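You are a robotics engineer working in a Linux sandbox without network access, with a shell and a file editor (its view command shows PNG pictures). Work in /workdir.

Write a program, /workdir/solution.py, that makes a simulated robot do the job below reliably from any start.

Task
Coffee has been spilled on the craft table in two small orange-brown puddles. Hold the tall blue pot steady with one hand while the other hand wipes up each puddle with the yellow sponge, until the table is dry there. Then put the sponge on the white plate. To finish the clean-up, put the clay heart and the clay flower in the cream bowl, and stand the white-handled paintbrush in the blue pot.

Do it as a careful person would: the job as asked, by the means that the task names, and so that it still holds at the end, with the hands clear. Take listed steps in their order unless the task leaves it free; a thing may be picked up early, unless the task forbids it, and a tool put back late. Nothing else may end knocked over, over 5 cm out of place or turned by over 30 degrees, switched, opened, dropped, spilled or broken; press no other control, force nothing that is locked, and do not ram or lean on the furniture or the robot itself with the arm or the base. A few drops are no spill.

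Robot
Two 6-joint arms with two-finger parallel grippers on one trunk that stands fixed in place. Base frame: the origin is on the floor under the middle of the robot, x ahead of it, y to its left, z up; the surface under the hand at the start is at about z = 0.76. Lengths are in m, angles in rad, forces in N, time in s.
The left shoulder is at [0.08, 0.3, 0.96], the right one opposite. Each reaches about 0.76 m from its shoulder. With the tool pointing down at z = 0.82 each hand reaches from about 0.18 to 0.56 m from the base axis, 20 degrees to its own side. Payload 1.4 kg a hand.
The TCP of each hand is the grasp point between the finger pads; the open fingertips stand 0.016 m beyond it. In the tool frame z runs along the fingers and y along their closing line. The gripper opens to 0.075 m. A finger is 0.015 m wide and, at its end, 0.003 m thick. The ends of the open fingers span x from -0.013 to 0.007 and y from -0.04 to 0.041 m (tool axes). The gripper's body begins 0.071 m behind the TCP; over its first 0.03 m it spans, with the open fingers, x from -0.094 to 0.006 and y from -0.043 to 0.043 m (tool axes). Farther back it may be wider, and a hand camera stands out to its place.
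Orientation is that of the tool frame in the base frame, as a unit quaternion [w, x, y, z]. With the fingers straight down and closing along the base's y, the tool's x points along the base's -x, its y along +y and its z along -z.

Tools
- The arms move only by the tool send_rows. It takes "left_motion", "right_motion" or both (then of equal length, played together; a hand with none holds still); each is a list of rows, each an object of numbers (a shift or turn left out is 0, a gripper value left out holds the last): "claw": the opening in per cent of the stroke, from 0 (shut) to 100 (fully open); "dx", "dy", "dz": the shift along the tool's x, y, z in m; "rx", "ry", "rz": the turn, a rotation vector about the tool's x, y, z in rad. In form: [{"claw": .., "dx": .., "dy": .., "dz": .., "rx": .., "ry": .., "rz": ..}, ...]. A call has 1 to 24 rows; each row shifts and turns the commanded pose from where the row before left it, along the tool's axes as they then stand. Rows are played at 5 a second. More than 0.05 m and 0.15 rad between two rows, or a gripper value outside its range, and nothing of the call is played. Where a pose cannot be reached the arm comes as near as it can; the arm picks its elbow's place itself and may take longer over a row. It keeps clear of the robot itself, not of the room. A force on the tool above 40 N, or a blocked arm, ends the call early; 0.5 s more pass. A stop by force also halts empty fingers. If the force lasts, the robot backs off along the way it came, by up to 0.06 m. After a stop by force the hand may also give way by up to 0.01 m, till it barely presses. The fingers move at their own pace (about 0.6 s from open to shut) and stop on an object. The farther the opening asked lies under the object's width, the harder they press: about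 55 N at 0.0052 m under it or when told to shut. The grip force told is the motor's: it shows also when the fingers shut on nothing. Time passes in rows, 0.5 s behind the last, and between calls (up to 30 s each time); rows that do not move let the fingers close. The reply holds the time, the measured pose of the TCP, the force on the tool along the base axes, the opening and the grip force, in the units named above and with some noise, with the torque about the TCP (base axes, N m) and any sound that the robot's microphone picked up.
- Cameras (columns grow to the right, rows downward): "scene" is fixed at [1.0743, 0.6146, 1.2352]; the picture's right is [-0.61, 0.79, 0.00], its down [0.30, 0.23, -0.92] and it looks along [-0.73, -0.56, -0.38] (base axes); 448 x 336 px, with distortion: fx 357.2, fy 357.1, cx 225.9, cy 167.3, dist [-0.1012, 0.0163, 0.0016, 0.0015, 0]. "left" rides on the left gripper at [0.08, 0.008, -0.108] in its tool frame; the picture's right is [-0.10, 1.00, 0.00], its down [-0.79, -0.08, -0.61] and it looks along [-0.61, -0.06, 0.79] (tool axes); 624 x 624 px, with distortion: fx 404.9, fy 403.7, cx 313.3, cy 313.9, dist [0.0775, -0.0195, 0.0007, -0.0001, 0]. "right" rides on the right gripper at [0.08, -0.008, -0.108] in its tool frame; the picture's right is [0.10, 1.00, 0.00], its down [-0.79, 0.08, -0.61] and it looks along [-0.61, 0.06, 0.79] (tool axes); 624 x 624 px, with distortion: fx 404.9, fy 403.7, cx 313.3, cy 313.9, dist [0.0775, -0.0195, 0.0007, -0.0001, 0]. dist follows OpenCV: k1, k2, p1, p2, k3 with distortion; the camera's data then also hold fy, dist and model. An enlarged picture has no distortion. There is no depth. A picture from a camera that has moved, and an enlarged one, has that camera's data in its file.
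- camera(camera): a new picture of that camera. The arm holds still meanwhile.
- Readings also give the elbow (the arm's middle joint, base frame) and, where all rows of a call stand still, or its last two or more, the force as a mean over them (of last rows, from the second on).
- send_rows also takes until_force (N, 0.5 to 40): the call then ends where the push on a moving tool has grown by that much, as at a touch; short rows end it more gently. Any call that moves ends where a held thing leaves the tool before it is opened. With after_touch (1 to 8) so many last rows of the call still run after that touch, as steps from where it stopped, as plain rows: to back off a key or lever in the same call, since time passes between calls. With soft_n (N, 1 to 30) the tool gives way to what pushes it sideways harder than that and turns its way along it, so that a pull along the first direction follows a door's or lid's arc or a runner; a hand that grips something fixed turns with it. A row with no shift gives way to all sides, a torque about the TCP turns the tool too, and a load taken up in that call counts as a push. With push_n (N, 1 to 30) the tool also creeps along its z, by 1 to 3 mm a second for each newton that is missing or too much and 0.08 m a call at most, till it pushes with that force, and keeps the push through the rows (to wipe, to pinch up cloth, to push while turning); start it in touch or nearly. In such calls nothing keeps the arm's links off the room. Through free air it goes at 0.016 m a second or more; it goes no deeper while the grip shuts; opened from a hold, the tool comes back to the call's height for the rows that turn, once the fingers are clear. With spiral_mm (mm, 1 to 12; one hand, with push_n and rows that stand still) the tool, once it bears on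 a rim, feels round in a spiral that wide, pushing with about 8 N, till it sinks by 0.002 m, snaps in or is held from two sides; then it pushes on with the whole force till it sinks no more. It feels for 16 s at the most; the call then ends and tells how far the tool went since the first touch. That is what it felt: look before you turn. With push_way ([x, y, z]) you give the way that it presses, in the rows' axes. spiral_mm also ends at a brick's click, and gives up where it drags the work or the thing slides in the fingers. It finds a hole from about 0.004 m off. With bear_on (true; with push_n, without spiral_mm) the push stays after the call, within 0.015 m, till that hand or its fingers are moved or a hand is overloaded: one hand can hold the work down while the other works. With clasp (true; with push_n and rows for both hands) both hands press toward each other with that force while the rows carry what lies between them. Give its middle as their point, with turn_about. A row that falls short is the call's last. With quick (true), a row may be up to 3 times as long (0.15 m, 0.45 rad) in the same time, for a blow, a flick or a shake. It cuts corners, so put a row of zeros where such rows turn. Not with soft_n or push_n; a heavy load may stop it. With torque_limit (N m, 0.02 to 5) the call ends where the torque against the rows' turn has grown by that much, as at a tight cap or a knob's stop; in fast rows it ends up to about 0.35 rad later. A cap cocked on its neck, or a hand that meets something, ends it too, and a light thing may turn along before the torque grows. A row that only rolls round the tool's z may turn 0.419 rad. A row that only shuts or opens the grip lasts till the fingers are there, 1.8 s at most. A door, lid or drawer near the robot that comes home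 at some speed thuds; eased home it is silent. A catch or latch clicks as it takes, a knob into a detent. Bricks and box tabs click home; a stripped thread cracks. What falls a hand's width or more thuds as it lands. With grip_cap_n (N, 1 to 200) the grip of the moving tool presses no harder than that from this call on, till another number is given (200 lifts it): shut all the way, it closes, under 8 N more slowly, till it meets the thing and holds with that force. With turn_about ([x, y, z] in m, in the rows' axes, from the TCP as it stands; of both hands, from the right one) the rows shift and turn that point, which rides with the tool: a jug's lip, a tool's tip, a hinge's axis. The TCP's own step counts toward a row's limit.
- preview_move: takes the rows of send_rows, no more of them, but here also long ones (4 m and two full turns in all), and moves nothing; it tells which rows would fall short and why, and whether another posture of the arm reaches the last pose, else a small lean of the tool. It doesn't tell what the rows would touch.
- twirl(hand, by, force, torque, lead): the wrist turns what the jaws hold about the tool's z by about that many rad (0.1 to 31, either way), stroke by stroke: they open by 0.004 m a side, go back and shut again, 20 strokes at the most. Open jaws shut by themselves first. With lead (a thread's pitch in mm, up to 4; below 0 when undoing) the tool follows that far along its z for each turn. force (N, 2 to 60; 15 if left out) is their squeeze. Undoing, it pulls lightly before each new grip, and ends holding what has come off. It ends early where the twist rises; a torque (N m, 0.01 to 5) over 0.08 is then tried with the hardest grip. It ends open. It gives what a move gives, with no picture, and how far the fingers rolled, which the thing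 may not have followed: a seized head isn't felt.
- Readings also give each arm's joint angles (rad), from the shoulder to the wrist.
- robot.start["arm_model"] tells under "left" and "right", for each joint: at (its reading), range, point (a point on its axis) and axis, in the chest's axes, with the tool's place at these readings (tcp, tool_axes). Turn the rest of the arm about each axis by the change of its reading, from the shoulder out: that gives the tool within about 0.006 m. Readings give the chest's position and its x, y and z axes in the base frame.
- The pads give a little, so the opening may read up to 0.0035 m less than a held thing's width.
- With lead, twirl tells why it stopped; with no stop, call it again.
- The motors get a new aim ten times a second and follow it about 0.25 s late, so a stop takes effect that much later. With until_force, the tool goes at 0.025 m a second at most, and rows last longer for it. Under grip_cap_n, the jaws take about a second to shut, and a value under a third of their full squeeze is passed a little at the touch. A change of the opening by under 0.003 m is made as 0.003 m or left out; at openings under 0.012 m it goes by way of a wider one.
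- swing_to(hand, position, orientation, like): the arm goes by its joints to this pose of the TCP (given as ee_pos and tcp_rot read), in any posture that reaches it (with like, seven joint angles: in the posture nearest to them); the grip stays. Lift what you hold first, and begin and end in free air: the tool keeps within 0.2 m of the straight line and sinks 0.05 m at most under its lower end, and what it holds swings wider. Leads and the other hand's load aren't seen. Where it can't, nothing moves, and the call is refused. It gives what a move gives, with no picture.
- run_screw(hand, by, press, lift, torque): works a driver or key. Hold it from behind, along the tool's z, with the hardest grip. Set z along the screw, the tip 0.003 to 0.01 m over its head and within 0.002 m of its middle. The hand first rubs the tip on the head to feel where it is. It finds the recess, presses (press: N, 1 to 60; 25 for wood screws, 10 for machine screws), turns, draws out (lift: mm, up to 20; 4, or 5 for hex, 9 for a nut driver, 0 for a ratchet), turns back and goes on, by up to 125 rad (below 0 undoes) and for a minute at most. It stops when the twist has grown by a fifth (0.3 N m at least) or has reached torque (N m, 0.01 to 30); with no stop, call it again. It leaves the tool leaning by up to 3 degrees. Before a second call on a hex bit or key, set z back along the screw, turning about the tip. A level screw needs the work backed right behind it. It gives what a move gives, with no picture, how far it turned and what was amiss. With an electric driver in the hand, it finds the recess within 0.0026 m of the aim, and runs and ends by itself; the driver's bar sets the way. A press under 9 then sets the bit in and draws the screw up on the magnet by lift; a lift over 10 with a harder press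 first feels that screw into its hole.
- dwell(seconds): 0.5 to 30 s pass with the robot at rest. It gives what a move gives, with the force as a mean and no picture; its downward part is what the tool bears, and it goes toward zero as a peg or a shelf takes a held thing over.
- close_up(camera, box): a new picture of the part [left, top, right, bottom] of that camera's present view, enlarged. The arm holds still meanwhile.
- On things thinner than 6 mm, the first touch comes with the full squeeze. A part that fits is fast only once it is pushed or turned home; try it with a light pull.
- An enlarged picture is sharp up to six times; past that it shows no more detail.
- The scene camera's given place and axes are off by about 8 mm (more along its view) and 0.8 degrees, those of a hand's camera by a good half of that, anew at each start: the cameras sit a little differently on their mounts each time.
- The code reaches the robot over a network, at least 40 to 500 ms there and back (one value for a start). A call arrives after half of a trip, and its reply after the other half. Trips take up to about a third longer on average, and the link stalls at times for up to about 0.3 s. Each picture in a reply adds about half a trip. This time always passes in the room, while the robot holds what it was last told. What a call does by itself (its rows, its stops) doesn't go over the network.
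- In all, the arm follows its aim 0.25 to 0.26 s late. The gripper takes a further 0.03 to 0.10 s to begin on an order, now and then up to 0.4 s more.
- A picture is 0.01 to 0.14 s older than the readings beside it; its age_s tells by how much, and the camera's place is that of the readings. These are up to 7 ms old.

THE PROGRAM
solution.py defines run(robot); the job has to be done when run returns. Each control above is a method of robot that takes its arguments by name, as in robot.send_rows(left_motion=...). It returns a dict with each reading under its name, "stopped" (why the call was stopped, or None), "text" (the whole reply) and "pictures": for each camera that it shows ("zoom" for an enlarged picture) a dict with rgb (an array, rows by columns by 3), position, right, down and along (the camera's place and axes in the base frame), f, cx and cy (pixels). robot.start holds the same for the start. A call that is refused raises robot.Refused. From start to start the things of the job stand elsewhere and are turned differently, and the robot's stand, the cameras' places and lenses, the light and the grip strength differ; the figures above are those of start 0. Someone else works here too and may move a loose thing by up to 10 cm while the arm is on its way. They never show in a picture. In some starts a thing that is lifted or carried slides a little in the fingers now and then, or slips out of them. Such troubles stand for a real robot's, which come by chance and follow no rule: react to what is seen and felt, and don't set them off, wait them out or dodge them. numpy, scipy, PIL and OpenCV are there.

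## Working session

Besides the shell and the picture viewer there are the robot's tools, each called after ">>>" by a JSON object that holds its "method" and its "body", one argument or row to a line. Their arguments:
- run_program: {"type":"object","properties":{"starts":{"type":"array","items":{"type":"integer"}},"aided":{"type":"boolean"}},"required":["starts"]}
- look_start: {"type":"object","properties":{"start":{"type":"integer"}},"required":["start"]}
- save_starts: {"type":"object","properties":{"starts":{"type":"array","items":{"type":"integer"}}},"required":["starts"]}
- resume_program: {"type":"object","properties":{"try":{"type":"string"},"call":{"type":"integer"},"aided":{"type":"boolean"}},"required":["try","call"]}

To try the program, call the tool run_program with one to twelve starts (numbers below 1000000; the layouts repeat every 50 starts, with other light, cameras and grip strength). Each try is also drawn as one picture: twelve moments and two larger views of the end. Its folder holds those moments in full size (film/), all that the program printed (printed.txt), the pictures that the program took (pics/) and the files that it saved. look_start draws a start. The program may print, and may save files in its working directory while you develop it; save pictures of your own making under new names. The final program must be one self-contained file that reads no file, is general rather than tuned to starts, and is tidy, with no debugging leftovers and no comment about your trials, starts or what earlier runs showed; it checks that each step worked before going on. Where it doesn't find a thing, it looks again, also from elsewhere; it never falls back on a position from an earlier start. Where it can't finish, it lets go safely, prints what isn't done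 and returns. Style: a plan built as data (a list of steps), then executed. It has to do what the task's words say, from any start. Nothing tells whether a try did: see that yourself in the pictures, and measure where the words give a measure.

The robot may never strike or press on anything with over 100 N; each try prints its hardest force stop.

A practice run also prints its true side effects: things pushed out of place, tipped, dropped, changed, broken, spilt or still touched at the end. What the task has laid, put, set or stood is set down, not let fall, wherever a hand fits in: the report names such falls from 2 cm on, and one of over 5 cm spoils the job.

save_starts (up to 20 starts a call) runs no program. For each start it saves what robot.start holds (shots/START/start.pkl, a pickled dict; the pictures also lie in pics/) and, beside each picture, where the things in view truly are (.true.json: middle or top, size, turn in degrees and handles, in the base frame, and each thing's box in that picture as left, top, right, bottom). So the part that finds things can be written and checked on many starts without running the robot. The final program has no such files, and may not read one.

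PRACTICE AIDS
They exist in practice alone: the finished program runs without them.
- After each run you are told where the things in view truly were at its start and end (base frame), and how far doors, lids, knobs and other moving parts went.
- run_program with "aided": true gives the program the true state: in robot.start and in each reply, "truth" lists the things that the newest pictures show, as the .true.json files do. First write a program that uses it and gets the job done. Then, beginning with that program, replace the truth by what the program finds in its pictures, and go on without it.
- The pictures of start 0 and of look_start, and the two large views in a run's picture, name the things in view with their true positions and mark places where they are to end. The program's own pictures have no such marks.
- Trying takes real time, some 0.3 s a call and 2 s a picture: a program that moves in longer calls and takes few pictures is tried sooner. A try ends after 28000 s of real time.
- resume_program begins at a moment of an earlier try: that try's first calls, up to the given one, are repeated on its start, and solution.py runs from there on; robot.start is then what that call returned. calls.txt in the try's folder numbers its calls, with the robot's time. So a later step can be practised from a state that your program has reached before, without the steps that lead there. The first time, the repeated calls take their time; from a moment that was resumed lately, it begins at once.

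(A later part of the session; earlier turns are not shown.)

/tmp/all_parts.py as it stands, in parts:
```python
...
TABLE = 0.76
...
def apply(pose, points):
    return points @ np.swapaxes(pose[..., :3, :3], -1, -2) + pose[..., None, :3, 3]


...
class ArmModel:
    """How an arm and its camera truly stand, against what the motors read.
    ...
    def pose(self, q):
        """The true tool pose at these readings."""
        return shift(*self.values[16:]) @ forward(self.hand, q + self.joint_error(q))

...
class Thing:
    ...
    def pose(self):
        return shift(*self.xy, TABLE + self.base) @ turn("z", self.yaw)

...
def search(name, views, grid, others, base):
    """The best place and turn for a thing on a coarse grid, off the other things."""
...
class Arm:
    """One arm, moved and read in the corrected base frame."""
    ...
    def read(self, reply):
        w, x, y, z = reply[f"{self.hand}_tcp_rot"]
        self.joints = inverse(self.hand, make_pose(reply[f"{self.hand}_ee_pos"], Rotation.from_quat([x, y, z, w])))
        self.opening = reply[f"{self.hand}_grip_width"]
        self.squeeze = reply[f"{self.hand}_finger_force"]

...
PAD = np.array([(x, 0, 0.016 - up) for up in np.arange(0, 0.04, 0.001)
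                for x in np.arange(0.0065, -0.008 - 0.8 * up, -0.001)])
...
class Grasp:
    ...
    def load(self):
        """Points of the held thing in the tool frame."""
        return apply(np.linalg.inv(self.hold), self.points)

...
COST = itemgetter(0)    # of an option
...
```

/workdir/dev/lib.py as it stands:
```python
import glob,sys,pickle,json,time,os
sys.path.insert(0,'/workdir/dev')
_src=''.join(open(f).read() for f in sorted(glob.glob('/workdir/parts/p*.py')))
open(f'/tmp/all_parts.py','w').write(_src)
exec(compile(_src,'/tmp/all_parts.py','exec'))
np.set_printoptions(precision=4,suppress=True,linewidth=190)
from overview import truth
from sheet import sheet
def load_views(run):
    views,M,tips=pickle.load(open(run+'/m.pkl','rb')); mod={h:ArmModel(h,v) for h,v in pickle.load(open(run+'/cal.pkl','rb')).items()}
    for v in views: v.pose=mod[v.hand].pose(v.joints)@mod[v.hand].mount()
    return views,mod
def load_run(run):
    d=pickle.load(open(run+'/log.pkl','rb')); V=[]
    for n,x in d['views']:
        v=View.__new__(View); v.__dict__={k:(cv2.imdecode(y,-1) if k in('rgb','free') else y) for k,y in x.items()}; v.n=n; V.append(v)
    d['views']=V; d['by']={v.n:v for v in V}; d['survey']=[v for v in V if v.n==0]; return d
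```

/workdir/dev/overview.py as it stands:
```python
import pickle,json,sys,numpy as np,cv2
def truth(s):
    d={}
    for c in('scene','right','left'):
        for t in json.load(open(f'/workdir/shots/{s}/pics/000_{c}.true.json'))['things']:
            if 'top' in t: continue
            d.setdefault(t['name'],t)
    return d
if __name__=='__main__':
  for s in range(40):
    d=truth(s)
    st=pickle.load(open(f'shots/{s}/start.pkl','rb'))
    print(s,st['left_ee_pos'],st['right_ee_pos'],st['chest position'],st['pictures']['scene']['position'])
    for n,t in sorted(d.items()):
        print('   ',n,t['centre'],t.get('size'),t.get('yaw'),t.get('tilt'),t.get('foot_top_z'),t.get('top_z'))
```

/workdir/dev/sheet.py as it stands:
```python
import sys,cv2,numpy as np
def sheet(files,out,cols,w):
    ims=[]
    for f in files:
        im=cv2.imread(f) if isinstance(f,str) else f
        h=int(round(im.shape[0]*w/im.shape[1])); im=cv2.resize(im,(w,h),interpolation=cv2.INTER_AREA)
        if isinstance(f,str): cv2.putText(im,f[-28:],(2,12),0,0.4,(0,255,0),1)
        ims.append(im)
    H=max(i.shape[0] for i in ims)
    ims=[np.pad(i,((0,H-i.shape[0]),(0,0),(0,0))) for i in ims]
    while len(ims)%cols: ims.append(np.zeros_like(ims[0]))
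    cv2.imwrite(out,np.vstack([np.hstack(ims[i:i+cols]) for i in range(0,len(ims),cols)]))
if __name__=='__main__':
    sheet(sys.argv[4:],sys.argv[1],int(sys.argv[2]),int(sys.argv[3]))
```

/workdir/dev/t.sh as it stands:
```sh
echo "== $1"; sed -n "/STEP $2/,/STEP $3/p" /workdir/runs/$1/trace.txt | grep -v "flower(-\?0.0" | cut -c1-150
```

>>> {"method": "run_program", "body": {
  "starts": [327,328,329,330,331,332,333,334,335,336,337,338],
  "aided": true
}}

```text
start 327: the program ran to its end; ended at 418 s after 196 calls; force stops 0; side effects: none; picture: runs/042_start327/film.png
truly, at the start (base frame, m): brush pot middle [0.472, -0.178, 0.808], turned -155.0 degrees; sponge middle [0.498, 0.09, 0.776]; side plate middle [0.534, 0.326, 0.77], turned -92.0 degrees; clay heart middle [0.64, -0.275, 0.766], turned 180.0 degrees; cereal bowl middle [0.498, -0.508, 0.794], turned -30.0 degrees; clay flower middle [0.609, -0.148, 0.777], turned 56.0 degrees; flat paintbrush middle [0.487, -0.268, 0.764], turned 180.0 degrees; brush pot top [0.472, -0.178, 0.764], turned -155.0 degrees
truly, at the end (base frame, m): brush pot middle [0.475, -0.177, 0.808], turned -158.0 degrees; sponge middle [0.535, 0.326, 0.782]; side plate middle [0.534, 0.326, 0.77], turned -92.0 degrees; cereal bowl middle [0.498, -0.508, 0.794], turned -30.0 degrees; clay flower middle [0.501, -0.51, 0.798], turned 57.0 degrees; flat paintbrush middle [0.456, -0.168, 0.845], turned 153.0 degrees; brush pot top [0.475, -0.177, 0.764], turned -158.0 degrees; right table drawer middle [0.579, -0.39, 0.653], slid to 0.0 (shut 0.0, open 0.33)
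truly, parts that move: left table drawer slides from 0 (shut) to 330 (open) mm: 0 at the start, 0 to 0 on the way, 0 at the end; right table drawer slides from 0 (shut) to 330 (open) mm: 0 at the start, 0 to 0 on the way, 0 at the end; silver bottle flip lid turns from 0 (shut) to 150 (open) degrees: -0 at the start, -0 to -0 on the way, -0 at the end; raw sienna bottle flip lid turns from 0 (shut) to 150 (open) degrees: 0 at the start, 0 to 0 on the way, 0 at the end; snow white bottle flip lid turns from 0 (shut) to 150 (open) degrees: -0 at the start, -0 to -0 on the way, -0 at the end
All done.
cpu 54 MB 397

start 328: the program ran to its end; ended at 510 s after 233 calls; force stops 0; side effects: none; picture: runs/042_start328/film.png
truly, at the start (base frame, m): brush pot middle [0.534, -0.178, 0.808], turned 159.0 degrees; sponge middle [0.513, 0.094, 0.776]; side plate middle [0.547, 0.363, 0.77], turned 114.0 degrees; clay heart middle [0.596, -0.322, 0.766], turned -152.0 degrees; cereal bowl middle [0.571, -0.454, 0.794], turned 174.0 degrees; clay flower middle [0.631, -0.18, 0.777], turned 180.0 degrees; flat paintbrush middle [0.404, -0.286, 0.764], turned 70.0 degrees; brush pot top [0.534, -0.178, 0.764], turned 159.0 degrees
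truly, at the end (base frame, m): brush pot middle [0.505, -0.175, 0.808], turned 154.0 degrees; sponge middle [0.55, 0.363, 0.782]; side plate middle [0.547, 0.363, 0.77], turned 114.0 degrees; cereal bowl middle [0.571, -0.454, 0.794], turned 174.0 degrees; clay flower middle [0.572, -0.457, 0.798], turned 131.0 degrees; flat paintbrush middle [0.519, -0.16, 0.845], turned 51.0 degrees; brush pot top [0.505, -0.175, 0.764], turned 154.0 degrees; right table drawer middle [0.579, -0.39, 0.653], slid to 0.0 (shut 0.0, open 0.33)
truly, parts that move: left table drawer slides from 0 (shut) to 330 (open) mm: 0 at the start, 0 to 0 on the way, 0 at the end; right table drawer slides from 0 (shut) to 330 (open) mm: 0 at the start, 0 to 0 on the way, 0 at the end; silver bottle flip lid turns from 0 (shut) to 150 (open) degrees: -0 at the start, -0 to -0 on the way, -0 at the end; raw sienna bottle flip lid turns from 0 (shut) to 150 (open) degrees: 0 at the start, 0 to 0 on the way, 0 at the end
stand the paintbrush in the pot: the fingers did not get round the brush
All done.
cpu 71 MB 375

start 329: the program ran to its end; ended at 595 s after 237 calls; force stops 0; side effects: none; picture: runs/042_start329/film.png
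truly, at the start (base frame, m): brush pot middle [0.446, -0.121, 0.808], turned 97.0 degrees; sponge middle [0.548, 0.14, 0.776]; side plate middle [0.615, 0.417, 0.77], turned 65.0 degrees; clay heart middle [0.69, -0.225, 0.766], turned 180.0 degrees; cereal bowl middle [0.518, -0.381, 0.794], turned -162.0 degrees; clay flower middle [0.634, -0.131, 0.777], turned 56.0 degrees; flat paintbrush middle [0.542, -0.141, 0.764], turned 81.0 degrees; brush pot top [0.446, -0.121, 0.764], turned 97.0 degrees
truly, at the end (base frame, m): brush pot middle [0.449, -0.117, 0.808], turned 94.0 degrees; sponge middle [0.617, 0.418, 0.782]; side plate middle [0.615, 0.417, 0.77], turned 65.0 degrees; cereal bowl middle [0.518, -0.381, 0.794], turned -162.0 degrees; clay flower middle [0.517, -0.383, 0.798], turned 48.0 degrees; flat paintbrush middle [0.47, -0.118, 0.845], turned -4.0 degrees; brush pot top [0.449, -0.117, 0.764], turned 94.0 degrees
truly, parts that move: left table drawer slides from 0 (shut) to 330 (open) mm: 0 at the start, 0 to 0 on the way, 0 at the end; right table drawer slides from 0 (shut) to 330 (open) mm: 0 at the start, 0 to 0 on the way, 0 at the end; raw sienna bottle flip lid turns from 0 (shut) to 150 (open) degrees: 0 at the start, 0 to 0 on the way, 0 at the end; snow white bottle flip lid turns from 0 (shut) to 150 (open) degrees: -0 at the start, -0 to -0 on the way, -0 at the end; silver bottle flip lid turns from 0 (shut) to 150 (open) degrees: -0 at the start, -0 to -0 on the way, -0 at the end
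put the clay flower in the bowl: the flower is not seen where it was
put the clay flower in the bowl: the flower is not seen where it was
put the clay flower in the bowl: the fingers did not get round the flower
All done.
cpu 72 MB 390

start 330: the program ran to its end; ended at 470 s after 209 calls; force stops 0; side effects: none; picture: runs/042_start330/film.png
truly, at the start (base frame, m): brush pot middle [0.536, -0.139, 0.808], turned 83.0 degrees; sponge middle [0.488, 0.092, 0.776]; side plate middle [0.565, 0.341, 0.77], turned -66.0 degrees; clay heart middle [0.625, -0.318, 0.766], turned 76.0 degrees; cereal bowl middle [0.518, -0.472, 0.794], turned 137.0 degrees; clay flower middle [0.631, -0.18, 0.777], turned 180.0 degrees; flat paintbrush middle [0.418, -0.257, 0.764], turned -1.0 degrees; brush pot top [0.536, -0.139, 0.764], turned 83.0 degrees
truly, at the end (base frame, m): brush pot middle [0.537, -0.139, 0.808], turned 82.0 degrees; sponge middle [0.569, 0.341, 0.782]; side plate middle [0.565, 0.341, 0.77], turned -66.0 degrees; clay heart middle [0.519, -0.477, 0.774], turned 45.0 degrees; cereal bowl middle [0.518, -0.472, 0.794], turned 137.0 degrees; clay flower middle [0.519, -0.474, 0.798], turned 133.0 degrees; flat paintbrush middle [0.549, -0.122, 0.845], turned 68.0 degrees; brush pot top [0.537, -0.139, 0.764], turned 82.0 degrees; left table drawer middle [0.58, 0.33, 0.653], slid to 0.0 (shut 0.0, open 0.33); right table drawer middle [0.579, -0.39, 0.653], slid to 0.0 (shut 0.0, open 0.33)
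truly, parts that move: left table drawer slides from 0 (shut) to 330 (open) mm: 0 at the start, 0 to 0 on the way, 0 at the end; right table drawer slides from 0 (shut) to 330 (open) mm: 0 at the start, 0 to 0 on the way, 0 at the end; silver bottle flip lid turns from 0 (shut) to 150 (open) degrees: -0 at the start, -0 to -0 on the way, -0 at the end; raw sienna bottle flip lid turns from 0 (shut) to 150 (open) degrees: 0 at the start, 0 to 0 on the way, 0 at the end
All done.
cpu 73 MB 371

start 331: the program ran to its end; ended at 469 s after 217 calls; force stops 0; side effects: none; picture: runs/042_start331/film.png
truly, at the start (base frame, m): brush pot middle [0.518, -0.048, 0.808], turned -81.0 degrees; sponge middle [0.544, 0.201, 0.776]; side plate middle [0.514, 0.471, 0.77], turned -42.0 degrees; clay heart middle [0.69, -0.175, 0.766], turned 180.0 degrees; cereal bowl middle [0.512, -0.366, 0.794], turned -127.0 degrees; clay flower middle [0.641, -0.057, 0.777], turned 175.0 degrees; flat paintbrush middle [0.546, -0.156, 0.764], turned -171.0 degrees; brush pot top [0.518, -0.048, 0.764], turned -81.0 degrees
truly, at the end (base frame, m): brush pot middle [0.523, -0.043, 0.808], turned -89.0 degrees; sponge middle [0.519, 0.472, 0.782]; side plate middle [0.514, 0.471, 0.77], turned -42.0 degrees; clay heart middle [0.515, -0.365, 0.774], turned 151.0 degrees; cereal bowl middle [0.512, -0.365, 0.794], turned -128.0 degrees; clay flower middle [0.514, -0.369, 0.798], turned 163.0 degrees; flat paintbrush middle [0.521, -0.017, 0.852], turned 103.0 degrees; brush pot top [0.523, -0.043, 0.764], turned -89.0 degrees; fine paintbrush middle [0.53, -0.683, 0.764], turned -89.0 degrees
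truly, parts that move: left table drawer slides from 0 (shut) to 330 (open) mm: 0 at the start, 0 to 0 on the way, 0 at the end; right table drawer slides from 0 (shut) to 330 (open) mm: 0 at the start, 0 to 0 on the way, 0 at the end; silver bottle flip lid turns from 0 (shut) to 150 (open) degrees: -0 at the start, -0 to -0 on the way, -0 at the end; raw sienna bottle flip lid turns from 0 (shut) to 150 (open) degrees: 0 at the start, 0 to 0 on the way, 0 at the end; snow white bottle flip lid turns from 0 (shut) to 150 (open) degrees: -0 at the start, -0 to -0 on the way, -0 at the end
put the clay flower in the bowl: the flower is not seen where it was
All done.
cpu 61 MB 395

start 332: the program ran to its end; ended at 428 s after 200 calls; force stops 0; side effects: none; picture: runs/042_start332/film.png
truly, at the start (base frame, m): brush pot middle [0.487, -0.219, 0.808], turned 13.0 degrees; sponge middle [0.448, 0.09, 0.776]; side plate middle [0.518, 0.266, 0.77], turned -112.0 degrees; clay heart middle [0.59, -0.275, 0.766], turned 180.0 degrees; cereal bowl middle [0.415, -0.413, 0.794], turned 179.0 degrees; clay flower middle [0.579, -0.101, 0.777], turned 22.0 degrees; flat paintbrush middle [0.342, -0.188, 0.764], turned 60.0 degrees; brush pot top [0.487, -0.219, 0.764], turned 13.0 degrees
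truly, at the end (base frame, m): brush pot middle [0.487, -0.214, 0.808], turned 17.0 degrees; sponge middle [0.523, 0.266, 0.782]; side plate middle [0.518, 0.266, 0.77], turned -112.0 degrees; cereal bowl middle [0.415, -0.413, 0.794], turned 179.0 degrees; clay flower middle [0.411, -0.414, 0.797], turned 52.0 degrees; flat paintbrush middle [0.498, -0.233, 0.845], turned -50.0 degrees; brush pot top [0.487, -0.214, 0.764], turned 17.0 degrees; right table drawer middle [0.529, -0.39, 0.653], slid to 0.0 (shut 0.0, open 0.33); tumbler middle [0.54, 0.66, 0.806], turned 180.0 degrees
truly, parts that move: left table drawer slides from 0 (shut) to 330 (open) mm: 0 at the start, 0 to 0 on the way, 0 at the end; right table drawer slides from 0 (shut) to 330 (open) mm: 0 at the start, 0 to 0 on the way, 0 at the end; silver bottle flip lid turns from 0 (shut) to 150 (open) degrees: -0 at the start, -0 to -0 on the way, -0 at the end; raw sienna bottle flip lid turns from 0 (shut) to 150 (open) degrees: 0 at the start, 0 to 0 on the way, 0 at the end
All done.
cpu 53 MB 382

start 333: the program ran to its end; ended at 443 s after 196 calls; force stops 0; side effects: none; picture: runs/042_start333/film.png
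truly, at the start (base frame, m): brush pot middle [0.597, -0.154, 0.808], turned -84.0 degrees; sponge middle [0.548, 0.14, 0.776]; side plate middle [0.558, 0.334, 0.77], turned -33.0 degrees; clay heart middle [0.69, -0.251, 0.766], turned 125.0 degrees; cereal bowl middle [0.638, -0.4, 0.794], turned -114.0 degrees; clay flower middle [0.678, -0.026, 0.777], turned 170.0 degrees; flat paintbrush middle [0.454, -0.284, 0.764], turned 112.0 degrees; brush pot top [0.597, -0.154, 0.764], turned -84.0 degrees
truly, at the end (base frame, m): brush pot middle [0.594, -0.154, 0.808], turned -78.0 degrees; sponge middle [0.561, 0.334, 0.782]; side plate middle [0.558, 0.334, 0.77], turned -33.0 degrees; cereal bowl middle [0.638, -0.401, 0.794], turned -113.0 degrees; clay flower middle [0.636, -0.405, 0.797], turned 92.0 degrees; flat paintbrush middle [0.614, -0.151, 0.845], turned 2.0 degrees; brush pot top [0.594, -0.154, 0.764], turned -78.0 degrees
truly, parts that move: left table drawer slides from 0 (shut) to 330 (open) mm: 0 at the start, 0 to 0 on the way, 0 at the end; right table drawer slides from 0 (shut) to 330 (open) mm: 0 at the start, 0 to 0 on the way, 0 at the end; silver bottle flip lid turns from 0 (shut) to 150 (open) degrees: -0 at the start, -0 to -0 on the way, -0 at the end; raw sienna bottle flip lid turns from 0 (shut) to 150 (open) degrees: 0 at the start, 0 to 0 on the way, 0 at the end; snow white bottle flip lid turns from 0 (shut) to 150 (open) degrees: -0 at the start, -0 to -0 on the way, -0 at the end
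All done.
cpu 52 MB 372

start 334: the program ran to its end; ended at 708 s after 309 calls; force stops 0; side effects: none; picture: runs/042_start334/film.png
truly, at the start (base frame, m): brush pot middle [0.427, -0.148, 0.808], turned -106.0 degrees; sponge middle [0.455, 0.157, 0.776]; side plate middle [0.469, 0.408, 0.77], turned 23.0 degrees; clay heart middle [0.59, -0.225, 0.766], turned 180.0 degrees; cereal bowl middle [0.446, -0.283, 0.794], turned 89.0 degrees; clay flower middle [0.55, -0.123, 0.777], turned -7.0 degrees; flat paintbrush middle [0.337, -0.198, 0.764], turned 88.0 degrees; brush pot top [0.427, -0.148, 0.764], turned -106.0 degrees
truly, at the end (base frame, m): brush pot middle [0.424, -0.15, 0.808], turned -106.0 degrees; sponge middle [0.471, 0.41, 0.782]; side plate middle [0.469, 0.408, 0.77], turned 23.0 degrees; clay heart middle [0.448, -0.282, 0.774], turned -166.0 degrees; cereal bowl middle [0.446, -0.284, 0.794], turned 88.0 degrees; clay flower middle [0.446, -0.288, 0.798], turned 46.0 degrees; flat paintbrush middle [0.337, -0.198, 0.764], turned 88.0 degrees; brush pot top [0.424, -0.15, 0.764], turned -106.0 degrees; right table drawer middle [0.529, -0.34, 0.653], slid to 0.0 (shut 0.0, open 0.33); red paint dish middle [0.55, -0.63, 0.773], turned 180.0 degrees; fine paintbrush middle [0.43, -0.733, 0.764], turned -89.0 degrees
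truly, parts that move: left table drawer slides from 0 (shut) to 330 (open) mm: 0 at the start, 0 to 0 on the way, 0 at the end; right table drawer slides from 0 (shut) to 330 (open) mm: 0 at the start, 0 to 0 on the way, 0 at the end; raw sienna bottle flip lid turns from 0 (shut) to 150 (open) degrees: 0 at the start, 0 to 0 on the way, 0 at the end; silver bottle flip lid turns from 0 (shut) to 150 (open) degrees: -0 at the start, -0 to -0 on the way, -0 at the end; snow white bottle flip lid turns from 0 (shut) to 150 (open) degrees: -0 at the start, -0 to -0 on the way, -0 at the end; stone taupe bottle flip lid turns from 0 (shut) to 150 (open) degrees: -0 at the start, -0 to -0 on the way, -0 at the end
stand the paintbrush in the pot: the fingers did not get round the brush
stand the paintbrush in the pot: the fingers did not get round the brush
stand the paintbrush in the pot: the fingers did not get round the brush
stand the paintbrush in the pot: the fingers did not get round the brush
stand the paintbrush in the pot: the fingers did not get round the brush
stand the paintbrush in the pot: the fingers did not get round the brush
stand the paintbrush in the pot: the fingers did not get round the brush
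stand the paintbrush in the pot: the fingers did not get round the brush
Not done: stand the paintbrush in the pot
cpu 84 MB 379

start 335: the program ran to its end; ended at 499 s after 197 calls; force stops 0; side effects: none; picture: runs/042_start335/film.png
truly, at the start (base frame, m): brush pot middle [0.458, -0.097, 0.808], turned -129.0 degrees; sponge middle [0.498, 0.14, 0.776]; side plate middle [0.567, 0.408, 0.77], turned 0.0 degrees; clay heart middle [0.64, -0.225, 0.766], turned 180.0 degrees; cereal bowl middle [0.53, -0.419, 0.794], turned 176.0 degrees; clay flower middle [0.615, -0.034, 0.777], turned 5.0 degrees; flat paintbrush middle [0.447, -0.25, 0.764], turned 143.0 degrees; brush pot top [0.458, -0.097, 0.764], turned -129.0 degrees
truly, at the end (base frame, m): brush pot middle [0.458, -0.095, 0.808], turned -130.0 degrees; sponge middle [0.571, 0.408, 0.782]; side plate middle [0.567, 0.408, 0.77], turned 0.0 degrees; cereal bowl middle [0.53, -0.419, 0.794], turned 176.0 degrees; clay flower middle [0.525, -0.417, 0.798], turned -32.0 degrees; flat paintbrush middle [0.45, -0.119, 0.851], turned -127.0 degrees; brush pot top [0.458, -0.095, 0.764], turned -130.0 degrees; right table drawer middle [0.579, -0.34, 0.653], slid to 0.0 (shut 0.0, open 0.33)
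truly, parts that move: left table drawer slides from 0 (shut) to 330 (open) mm: 0 at the start, 0 to 0 on the way, 0 at the end; right table drawer slides from 0 (shut) to 330 (open) mm: 0 at the start, 0 to 0 on the way, 0 at the end; silver bottle flip lid turns from 0 (shut) to 150 (open) degrees: -0 at the start, -0 to -0 on the way, -0 at the end; raw sienna bottle flip lid turns from 0 (shut) to 150 (open) degrees: 0 at the start, 0 to 0 on the way, 0 at the end; snow white bottle flip lid turns from 0 (shut) to 150 (open) degrees: -0 at the start, -0 to -0 on the way, -0 at the end
All done.
cpu 54 MB 394

start 336: the program ran to its end; ended at 399 s after 192 calls; force stops 0; side effects: none; picture: runs/042_start336/film.png
truly, at the start (base frame, m): brush pot middle [0.435, -0.133, 0.808], turned -169.0 degrees; sponge middle [0.512, 0.147, 0.776]; side plate middle [0.501, 0.409, 0.77], turned -57.0 degrees; clay heart middle [0.628, -0.248, 0.766], turned -111.0 degrees; cereal bowl middle [0.527, -0.396, 0.794], turned -98.0 degrees; clay flower middle [0.607, -0.083, 0.777], turned -161.0 degrees; flat paintbrush middle [0.424, -0.267, 0.764], turned -18.0 degrees; brush pot top [0.435, -0.133, 0.764], turned -169.0 degrees
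truly, at the end (base frame, m): brush pot middle [0.436, -0.127, 0.808], turned -174.0 degrees; sponge middle [0.508, 0.41, 0.782]; side plate middle [0.501, 0.409, 0.77], turned -57.0 degrees; clay heart middle [0.527, -0.396, 0.774], turned -150.0 degrees; cereal bowl middle [0.527, -0.396, 0.794], turned -98.0 degrees; clay flower middle [0.527, -0.402, 0.798], turned 87.0 degrees; flat paintbrush middle [0.457, -0.129, 0.845], turned 0.0 degrees; brush pot top [0.436, -0.127, 0.764], turned -174.0 degrees; right table drawer middle [0.579, -0.34, 0.653], slid to 0.0 (shut 0.0, open 0.33); red paint dish middle [0.6, -0.63, 0.773], turned 180.0 degrees
truly, parts that move: left table drawer slides from 0 (shut) to 330 (open) mm: 0 at the start, 0 to 0 on the way, 0 at the end; right table drawer slides from 0 (shut) to 330 (open) mm: 0 at the start, 0 to 0 on the way, 0 at the end; silver bottle flip lid turns from 0 (shut) to 150 (open) degrees: -0 at the start, -0 to -0 on the way, -0 at the end; raw sienna bottle flip lid turns from 0 (shut) to 150 (open) degrees: 0 at the start, 0 to 0 on the way, 0 at the end; snow white bottle flip lid turns from 0 (shut) to 150 (open) degrees: -0 at the start, -0 to -0 on the way, -0 at the end
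All done.
cpu 54 MB 373

start 337: the program ran to its end; ended at 435 s after 203 calls; force stops 0; side effects: none; picture: runs/042_start337/film.png
truly, at the start (base frame, m): brush pot middle [0.508, -0.053, 0.808], turned -17.0 degrees; sponge middle [0.502, 0.195, 0.776]; side plate middle [0.553, 0.441, 0.77], turned -38.0 degrees; clay heart middle [0.64, -0.175, 0.766], turned 180.0 degrees; cereal bowl middle [0.553, -0.411, 0.794], turned -29.0 degrees; clay flower middle [0.616, -0.082, 0.777], turned -87.0 degrees; flat paintbrush middle [0.428, -0.171, 0.764], turned 78.0 degrees; brush pot top [0.508, -0.053, 0.764], turned -17.0 degrees
truly, at the end (base frame, m): brush pot middle [0.507, -0.051, 0.808], turned -15.0 degrees; side plate middle [0.553, 0.441, 0.77], turned -38.0 degrees; cereal bowl middle [0.553, -0.411, 0.794], turned -29.0 degrees; clay flower middle [0.552, -0.41, 0.798], turned -121.0 degrees; flat paintbrush middle [0.528, -0.049, 0.845], turned 5.0 degrees; brush pot top [0.507, -0.051, 0.764], turned -15.0 degrees; fine paintbrush middle [0.48, -0.683, 0.764], turned -89.0 degrees; red paint dish middle [0.6, -0.58, 0.773], turned 180.0 degrees; left table drawer middle [0.579, 0.43, 0.653], slid to 0.0 (shut 0.0, open 0.33); right table drawer middle [0.579, -0.29, 0.653], slid to 0.0 (shut 0.0, open 0.33)
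truly, parts that move: left table drawer slides from 0 (shut) to 330 (open) mm: 0 at the start, 0 to 0 on the way, 0 at the end; right table drawer slides from 0 (shut) to 330 (open) mm: 0 at the start, 0 to 0 on the way, 0 at the end; silver bottle flip lid turns from 0 (shut) to 150 (open) degrees: -0 at the start, -0 to -0 on the way, -0 at the end; raw sienna bottle flip lid turns from 0 (shut) to 150 (open) degrees: 0 at the start, 0 to 0 on the way, 0 at the end; snow white bottle flip lid turns from 0 (shut) to 150 (open) degrees: -0 at the start, -0 to -0 on the way, -0 at the end
All done.
cpu 55 MB 379

start 338: the program ran to its end; ended at 551 s after 222 calls; force stops 0; side effects: none; picture: runs/042_start338/film.png
truly, at the start (base frame, m): brush pot middle [0.563, -0.092, 0.808], turned 180.0 degrees; sponge middle [0.534, 0.138, 0.776]; side plate middle [0.554, 0.414, 0.77], turned -147.0 degrees; clay heart middle [0.69, -0.225, 0.766], turned 180.0 degrees; cereal bowl middle [0.595, -0.422, 0.794], turned 102.0 degrees; clay flower middle [0.658, -0.133, 0.777], turned -13.0 degrees; flat paintbrush middle [0.603, -0.299, 0.764], turned 1.0 degrees; brush pot top [0.563, -0.092, 0.764], turned 180.0 degrees
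truly, at the end (base frame, m): brush pot middle [0.564, -0.09, 0.808], turned 179.0 degrees; sponge middle [0.559, 0.416, 0.782]; side plate middle [0.554, 0.414, 0.77], turned -147.0 degrees; cereal bowl middle [0.595, -0.422, 0.794], turned 102.0 degrees; clay flower middle [0.593, -0.42, 0.798], turned -45.0 degrees; flat paintbrush middle [0.577, -0.073, 0.845], turned 57.0 degrees; brush pot top [0.564, -0.09, 0.764], turned 179.0 degrees
truly, parts that move: left table drawer slides from 0 (shut) to 330 (open) mm: 0 at the start, 0 to 0 on the way, 0 at the end; right table drawer slides from 0 (shut) to 330 (open) mm: 0 at the start, 0 to 0 on the way, 0 at the end; raw sienna bottle flip lid turns from 0 (shut) to 150 (open) degrees: 0 at the start, 0 to 0 on the way, 0 at the end; silver bottle flip lid turns from 0 (shut) to 150 (open) degrees: -0 at the start, -0 to -0 on the way, -0 at the end; snow white bottle flip lid turns from 0 (shut) to 150 (open) degrees: -0 at the start, -0 to -0 on the way, -0 at the end
All done.
cpu 57 MB 389
```

```bash
cd /workdir; head -10 runs/042_start334/trace.txt | cut -c1-150; sh dev/t.sh 042_start334 "stand" "take the hands" | head -70; sh dev/t.sh 042_start329 "put the clay flower" "stand"
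```

```text
[0] STEP look over the table
[28] cal miss 1.58 views 14 14 ['left', 'right']
[28]    see pot(0.426,-0.150,0) s1.05 v1.00
[28]    see bowl(0.442,-0.286,0) s0.90 v1.00
[28]    see plate(0.471,0.408,0) s1.05 v1.00
[28]    see sponge(0.453,0.156,67) s0.97 v1.00
[28]    see flower(0.548,-0.125,-7) s0.73 v1.00
[28]    see heart(0.587,-0.229,179) s0.87 v1.00
[28]    see brush(0.333,-0.197,88) s0.95 v1.00
[28] STEP find the puddles
== 042_start334
[168] STEP stand the paintbrush in the pot
[169] grasp brush right w7 tilt-20 c0.3 [0.05 0.  ]
[173]    see brush(0.332,-0.196,88) s1.08 v0.90
[176]    see brush(0.332,-0.196,89) s1.13 v0.75
stand the paintbrush in the pot: the fingers did not get round the brush
[183]    see pot(0.427,-0.151,0) s1.10 v1.00
[185]    see bowl(0.442,-0.287,0) s0.96 v0.99
[187]    see brush(0.334,-0.196,88) s0.99 v1.00
[188] grasp brush right w7 tilt-20 c0.3 [0.05 0.  ]
[191]    see brush(0.332,-0.196,88) s1.07 v0.88
[194]    see brush(0.332,-0.195,89) s1.13 v0.74
stand the paintbrush in the pot: the fingers did not get round the brush
[201]    see pot(0.424,-0.149,0) s1.10 v1.00
[203]    see bowl(0.442,-0.287,0) s0.97 v0.99
[205]    see brush(0.334,-0.195,88) s0.99 v1.00
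[206] grasp brush right w7 tilt-20 c0.3 [0.05 0.  ]
[209]    see brush(0.332,-0.196,88) s1.08 v0.88
[212]    see brush(0.332,-0.196,89) s1.13 v0.75
stand the paintbrush in the pot: the fingers did not get round the brush
[219]    see pot(0.425,-0.149,0) s1.10 v1.00
[221]    see bowl(0.442,-0.287,0) s0.98 v0.99
[223]    see brush(0.333,-0.196,88) s0.99 v1.00
[224] grasp brush right w7 tilt-20 c0.3 [0.05 0.  ]
[227]    see brush(0.332,-0.197,88) s1.08 v0.88
[230]    see brush(0.332,-0.195,89) s1.13 v0.75
stand the paintbrush in the pot: the fingers did not get round the brush
[237]    see pot(0.427,-0.151,0) s1.10 v1.00
[239]    see bowl(0.442,-0.287,0) s0.96 v0.99
[241]    see brush(0.333,-0.195,88) s1.01 v0.99
[242] grasp brush right w7 tilt-20 c0.3 [0.05 0.  ]
[245]    see brush(0.332,-0.196,88) s1.08 v0.88
[248]    see brush(0.332,-0.195,89) s1.13 v0.75
stand the paintbrush in the pot: the fingers did not get round the brush
[255]    see pot(0.427,-0.151,0) s1.10 v1.00
[257]    see bowl(0.442,-0.287,0) s0.97 v0.99
[259]    see brush(0.333,-0.195,88) s1.01 v0.99
[260] grasp brush right w7 tilt-20 c0.3 [0.05 0.  ]
[263]    see brush(0.332,-0.197,89) s1.08 v0.88
[266]    see brush(0.332,-0.195,89) s1.12 v0.75
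stand the paintbrush in the pot: the fingers did not get round the brush
[273]    see pot(0.425,-0.149,0) s1.10 v1.00
[275]    see bowl(0.442,-0.287,0) s0.97 v0.99
[277]    see brush(0.332,-0.195,88) s1.01 v1.00
[278] grasp brush right w7 tilt-20 c0.3 [0.05 0.  ]
[281]    see brush(0.332,-0.196,89) s1.08 v0.88
[284]    see brush(0.332,-0.195,89) s1.13 v0.75
stand the paintbrush in the pot: the fingers did not get round the brush
[291]    see pot(0.424,-0.149,0) s1.10 v1.00
[293]    see bowl(0.442,-0.287,0) s0.97 v0.99
[295]    see brush(0.333,-0.195,88) s0.99 v1.00
[296] grasp brush right w7 tilt-20 c0.3 [0.05 0.  ]
[299]    see brush(0.332,-0.197,88) s1.08 v0.87
[302]    see brush(0.332,-0.196,89) s1.13 v0.75
stand the paintbrush in the pot: the fingers did not get round the brush
[306] STEP put down what is held
[307] STEP take the hands clear
== 042_start329
[129] STEP put the clay flower in the bowl
[130] grasp flower right w52 tilt40 c2.2 [ 0.015 -0.011]
[134]    see flower(0.633,-0.129,56) s0.65 v0.97
[139]    see flower(0.633,-0.129,56) s0.37 v1.00
[139]    see flower(0.724,-0.174,71) s0.68 v0.71
put the clay flower in the bowl: the flower is not seen where it was
[142]    see flower(0.632,-0.131,56) s0.76 v0.81
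[144] grasp flower right w52 tilt40 c2.2 [ 0.015 -0.011]
[147]    see flower(0.633,-0.129,56) s0.63 v0.99
[150]    see flower(0.633,-0.129,56) s0.38 v1.00
[150]    see flower(0.728,-0.173,-4) s0.65 v0.74
put the clay flower in the bowl: the flower is not seen where it was
[153]    see flower(0.634,-0.134,111) s0.67 v0.85
[155] grasp flower right w51 tilt25 c2.0 [-0.011  0.026]
[158]    see flower(0.633,-0.130,113) s0.52 v1.00
[161]    see flower(0.630,-0.126,126) s0.44 v0.98
[161]    see flower(0.633,-0.130,56) s0.47 v0.99
put the clay flower in the bowl: the fingers did not get round the flower
[168]    see pot(0.450,-0.115,0) s1.06 v1.00
[170]    see flower(0.634,-0.134,56) s0.75 v1.00
[173]    see brush(0.543,-0.141,82) s1.01 v1.00
[174] grasp flower right w52 tilt40 c2.2 [ 0.015 -0.011]
[177]    see flower(0.633,-0.129,56) s0.63 v0.99
[180]    see flower(0.634,-0.129,55) s0.38 v1.00
[180]    see flower(0.728,-0.173,-29) s0.61 v0.78
[183]    held w53.1 F58.2
[184]    inhand flower [5. 1. 0.] tilt 2 1 w 0.0531 at [ 0.599 -0.151  0.844]
[187]    see bowl(0.520,-0.384,0) s0.62 v0.34
[187]    see bowl(0.527,-0.381,0) s0.68 v0.32
[189]    see bowl(0.521,-0.379,0) s1.05 v0.23
[191]    see bowl(0.506,-0.390,0) s0.65 v0.03
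[191]    see bowl(0.501,-0.419,0) s1.03 v0.05
[192]      slide miss [ 1.8 -0.6  2.9]
[193]      slide miss [3.1 0.1 7.2]
[195]      slide miss [ 0.2  0.3 -2. ]
[196]      slide miss [-1.  -0.1 -1.6]
[202]    see bowl(0.515,-0.380,0) s0.91 v0.82
[202]    see bowl(0.496,-0.355,0) s0.45 v0.89
[202]    see flower(0.515,-0.381,48) s0.53 v1.00
[202] STEP stand the paintbrush in the pot
```

```bash
cd /workdir && cat dev/calls.py dev/show.py; python dev/calls.py 042_start334 right 169 182; python dev/calls.py 042_start334 right 192 199; python dev/show.py 042_start334 600 173 176 185; ls runs/042_start334/film
```

```text
# calls.py RUN hand a b
from lib import *
d=load_run('runs/'+sys.argv[1]); h=sys.argv[2]
for k in range(int(sys.argv[3])-1,int(sys.argv[4])):
    n,kw,r=d['log'][k]
    if n=='camera': print(k+1,n,kw); continue
    m=kw.get(h+'_motion')
    class R: start=r
    a=Arm(R,h); a.model=ArmModel(h,d['cal'][h])
    print(k+1,n,(f"claw {m[0]['claw']*.75:.1f}" if 'claw' in m[0] else len(m)) if m else '','w',r[h+'_grip_width'],'F',r[h+'_finger_force'],a.pose[:3,3],'z',a.pose[:3,2].round(2),'f',r[h+'_wrist_force'],(r['stopped'] or '')[:50],[l for l in r['text'].split('\n') if 'sound' in l or 'hear' in l])
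# show.py RUN W n n n ... (call numbers; none = all looks) -> /tmp/a.png
from lib import *
def tile(ims,W,out='/tmp/a.png'):
    ims=[cv2.resize(i,(W,W),interpolation=cv2.INTER_AREA) for i in ims]; c=min(len(ims),1900//W); ims+=[ims[0]*0]*(-len(ims)%c)
    cv2.imwrite(out,np.vstack([np.hstack(ims[k:k+c]) for k in range(0,len(ims),c)]))
def marked(v,t=''):
    im=v.rgb[...,::-1].copy(); cv2.drawContours(im,cv2.findContours(v.free,cv2.RETR_LIST,1)[0],-1,(255,0,255),1); cv2.putText(im,f'{t}{v.n}',(5,35),0,1.2,(0,255,0),3); return im
if __name__=='__main__':
    d=load_run('runs/'+sys.argv[1]); N=list(map(int,sys.argv[3:]))
    tile([marked(v) for v in d['views'] if (v.n in N if N else v.n)],int(sys.argv[2]))
169 send_rows 19 w 0.0616 F 0.0 [ 0.299  -0.3594  0.9768] z [ 0.07 -0.02 -1.  ] f [-0.2, 0.3, -2.4]  []
170 send_rows claw 33.0 w 0.0327 F 0.1 [ 0.2991 -0.3595  0.9773] z [ 0.07 -0.02 -1.  ] f [-0.9, 0.2, -1.8]  []
171 send_rows 24 w 0.0327 F 0.1 [ 0.3341 -0.1562  0.8961] z [-0.02 -0.33 -0.94] f [-4.0, -4.3, 0.3]  []
172 send_rows 4 w 0.0327 F 0.0 [ 0.335  -0.155   0.8657] z [-0.01 -0.33 -0.94] f [0.1, -0.2, 1.0]  []
173 camera {'camera': 'right'}
174 send_rows 5 w 0.0327 F 0.1 [ 0.3363 -0.146   0.8077] z [-0.01 -0.34 -0.94] f [0.0, 0.3, 2.5]  []
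175 send_rows 1 w 0.0327 F 0.0 [ 0.3337 -0.1468  0.805 ] z [-0.01 -0.34 -0.94] f [2.5, 0.3, 0.8]  []
176 camera {'camera': 'right'}
177 send_rows 4 w 0.0327 F 0.1 [ 0.3344 -0.1443  0.7857] z [-0.01 -0.34 -0.94] f [-0.7, -1.4, 4.4]  []
178 send_rows 1 w 0.0327 F 0.0 [ 0.3353 -0.1444  0.7853] z [-0.   -0.35 -0.94] f [-0.3, 0.3, 5.6]  []
179 send_rows 1 w 0.0327 F 0.0 [ 0.3352 -0.1444  0.7849] z [ 0.   -0.35 -0.94] f [2.3, 4.3, 10.2]  []
180 send_rows 1 w 0.0325 F 0.0 [ 0.335  -0.1447  0.7849] z [-0.   -0.35 -0.94] f [2.9, 6.6, 10.1]  []
181 send_rows 11 w 0.0327 F 0.1 [ 0.3316 -0.1542  0.8558] z [-0.02 -0.35 -0.94] f [-0.6, 1.4, -1.0]  []
182 send_rows 9 w 0.0327 F 0.0 [ 0.4005 -0.1341  0.9578] z [ 0.23 -0.05 -0.97] f [-1.2, -0.1, -1.9]  []
192 send_rows 5 w 0.0327 F 0.1 [ 0.3348 -0.1446  0.808 ] z [-0.01 -0.34 -0.94] f [-0.4, -1.3, 1.8]  []
193 send_rows 1 w 0.0327 F 0.0 [ 0.3345 -0.1452  0.8045] z [-0.01 -0.34 -0.94] f [0.6, 0.0, 2.3]  []
194 camera {'camera': 'right'}
195 send_rows 4 w 0.0327 F 0.1 [ 0.3339 -0.1465  0.7857] z [-0.01 -0.34 -0.94] f [0.2, 0.7, 5.6]  []
196 send_rows 1 w 0.0327 F 0.1 [ 0.334  -0.1457  0.7854] z [-0.   -0.34 -0.94] f [-1.0, 0.0, 7.9]  []
197 send_rows 1 w 0.0327 F 0.4 [ 0.3342 -0.146   0.7853] z [-0.   -0.35 -0.94] f [-3.5, -2.0, 9.4]  []
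198 send_rows 1 w 0.0327 F 0.0 [ 0.3343 -0.1456  0.785 ] z [-0.   -0.35 -0.94] f [2.0, 3.3, 9.4]  []
199 send_rows 10 w 0.0327 F 0.0 [ 0.3324 -0.1547  0.8572] z [-0.01 -0.36 -0.93] f [0.7, 1.4, -2.1]  []
00_0s.png
01_28s.png
02_56s.png
03_111s.png
04_146s.png
05_192s.png
06_233s.png
07_299s.png
08_373s.png
09_462s.png
10_573s.png
11_708s.png
```

View /tmp/a.png

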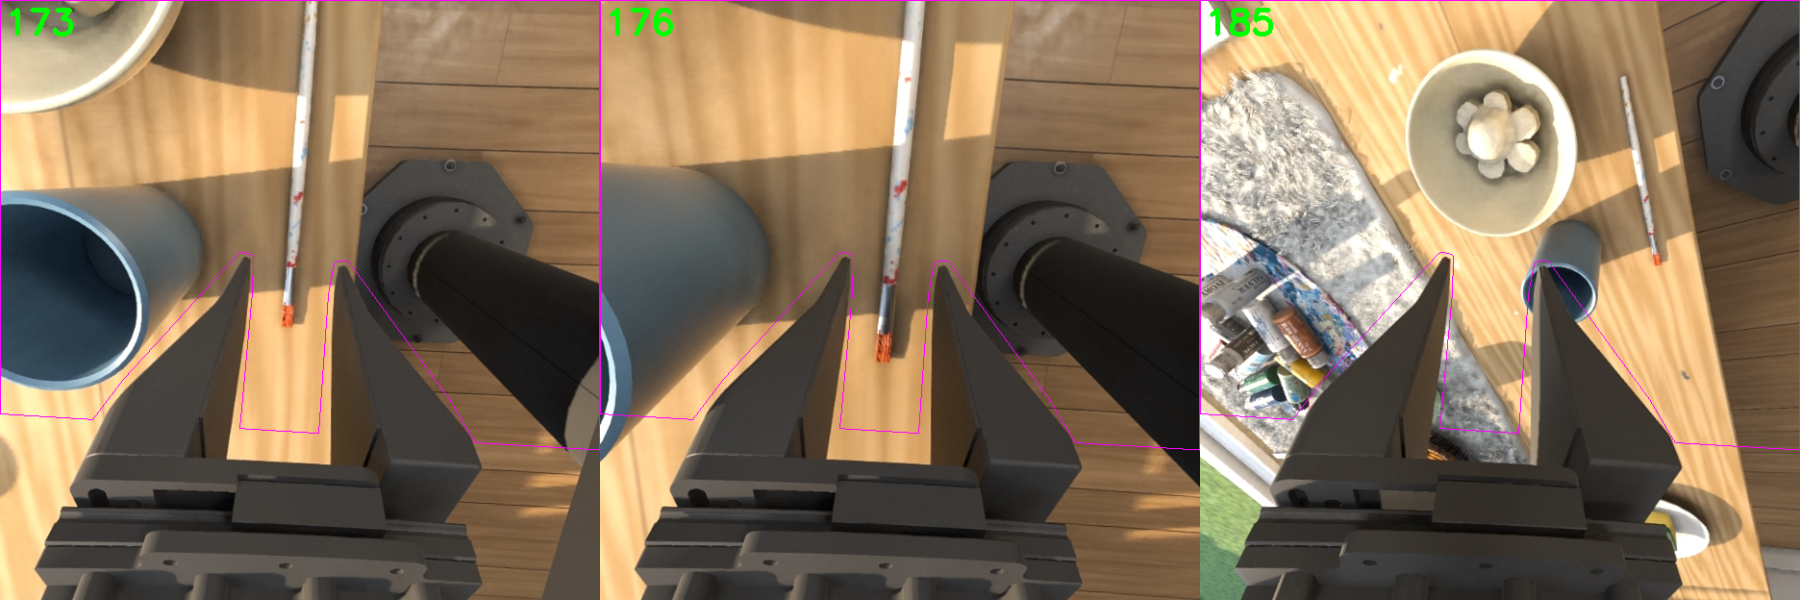

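View /workdir/runs/042_start334/film.png

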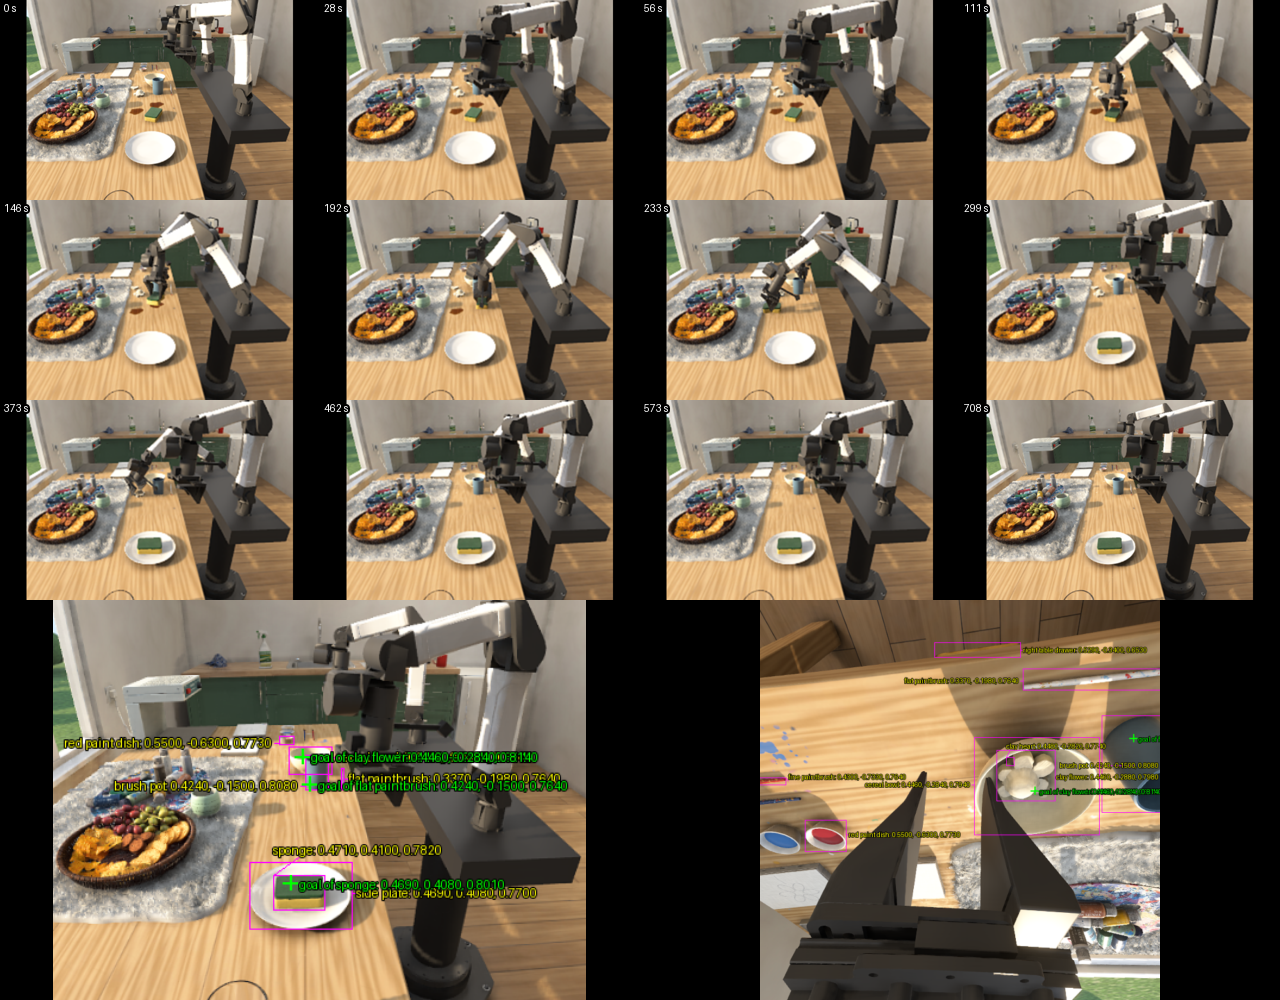

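```bash
cd /workdir && cat > dev/t_stop.py <<'E'
# height of the fingertips' lowest point (model) when the fingers shut or give up, with upward force change
import sys; sys.path.insert(0,'dev')
from lib import *
import re
R={}
for run in sorted(glob.glob('runs/0*')):
    if run[5:8]<sys.argv[1] or not os.path.exists(run+'/log.pkl'): continue
    d=pickle.load(open(run+'/log.pkl','rb')); tr=open(run+'/trace.txt').read(); L=d['log']
    cal=re.search(r'cal miss (\S+)',tr)[1]
    for m in re.finditer(r'\[(\d+)\] grasp (brush|heart|flower) (\w+) w\d+ tilt(\S+)',tr):
        n,h=int(m[1]),m[3]; cams=[k for k in range(n,min(n+14,len(L))) if L[k][0]=='camera']
        if len(cams)<2: continue
        a=Arm.__new__(Arm); a.hand=h; a.model=ArmModel(h,d['cal'][h]); Z=[]; shut=None
        for k in range(cams[1]+1,min(cams[1]+8,len(L))):
            mo=L[k][1].get(h+'_motion')
            if not mo or len(mo)>6: break
            if 'claw' in mo[0]: shut=L[k][2][h+'_grip_width']; break
            a.read(L[k][2]); Z.append((apply(a.pose,PAD)[:,2].min()-TABLE,L[k][2][h+'_wrist_force'][2]))
        if Z and Z[-1][0]<.022: R.setdefault(m[2],[]).append((round(Z[-1][0]*1e3,1),run[5:],n,h,m[4],len(Z),Z[-1][1],shut,cal,a.pose[:2,3].round(2).tolist()))
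for n,r in R.items():
    r.sort(key=COST); print(n,len(r),np.percentile([x[0] for x in r],[0,5,50,90,95,100]))
    for x in r[-(22 if n=='brush' else 8):]: print('  ',*x)
    print('  empty',[x for x in r if x[7] is not None and x[7]<.003])
E
python dev/t_stop.py 027
```

```text
Traceback (most recent call last):
  File "/workdir/dev/t_stop.py", line 9, in <module>
    cal=re.search(r'cal miss (\S+)',tr)[1]
        ~~~~~~~~~~~~~~~~~~~~~~~~~~~~~~~^^^
TypeError: 'NoneType' object is not subscriptable
```

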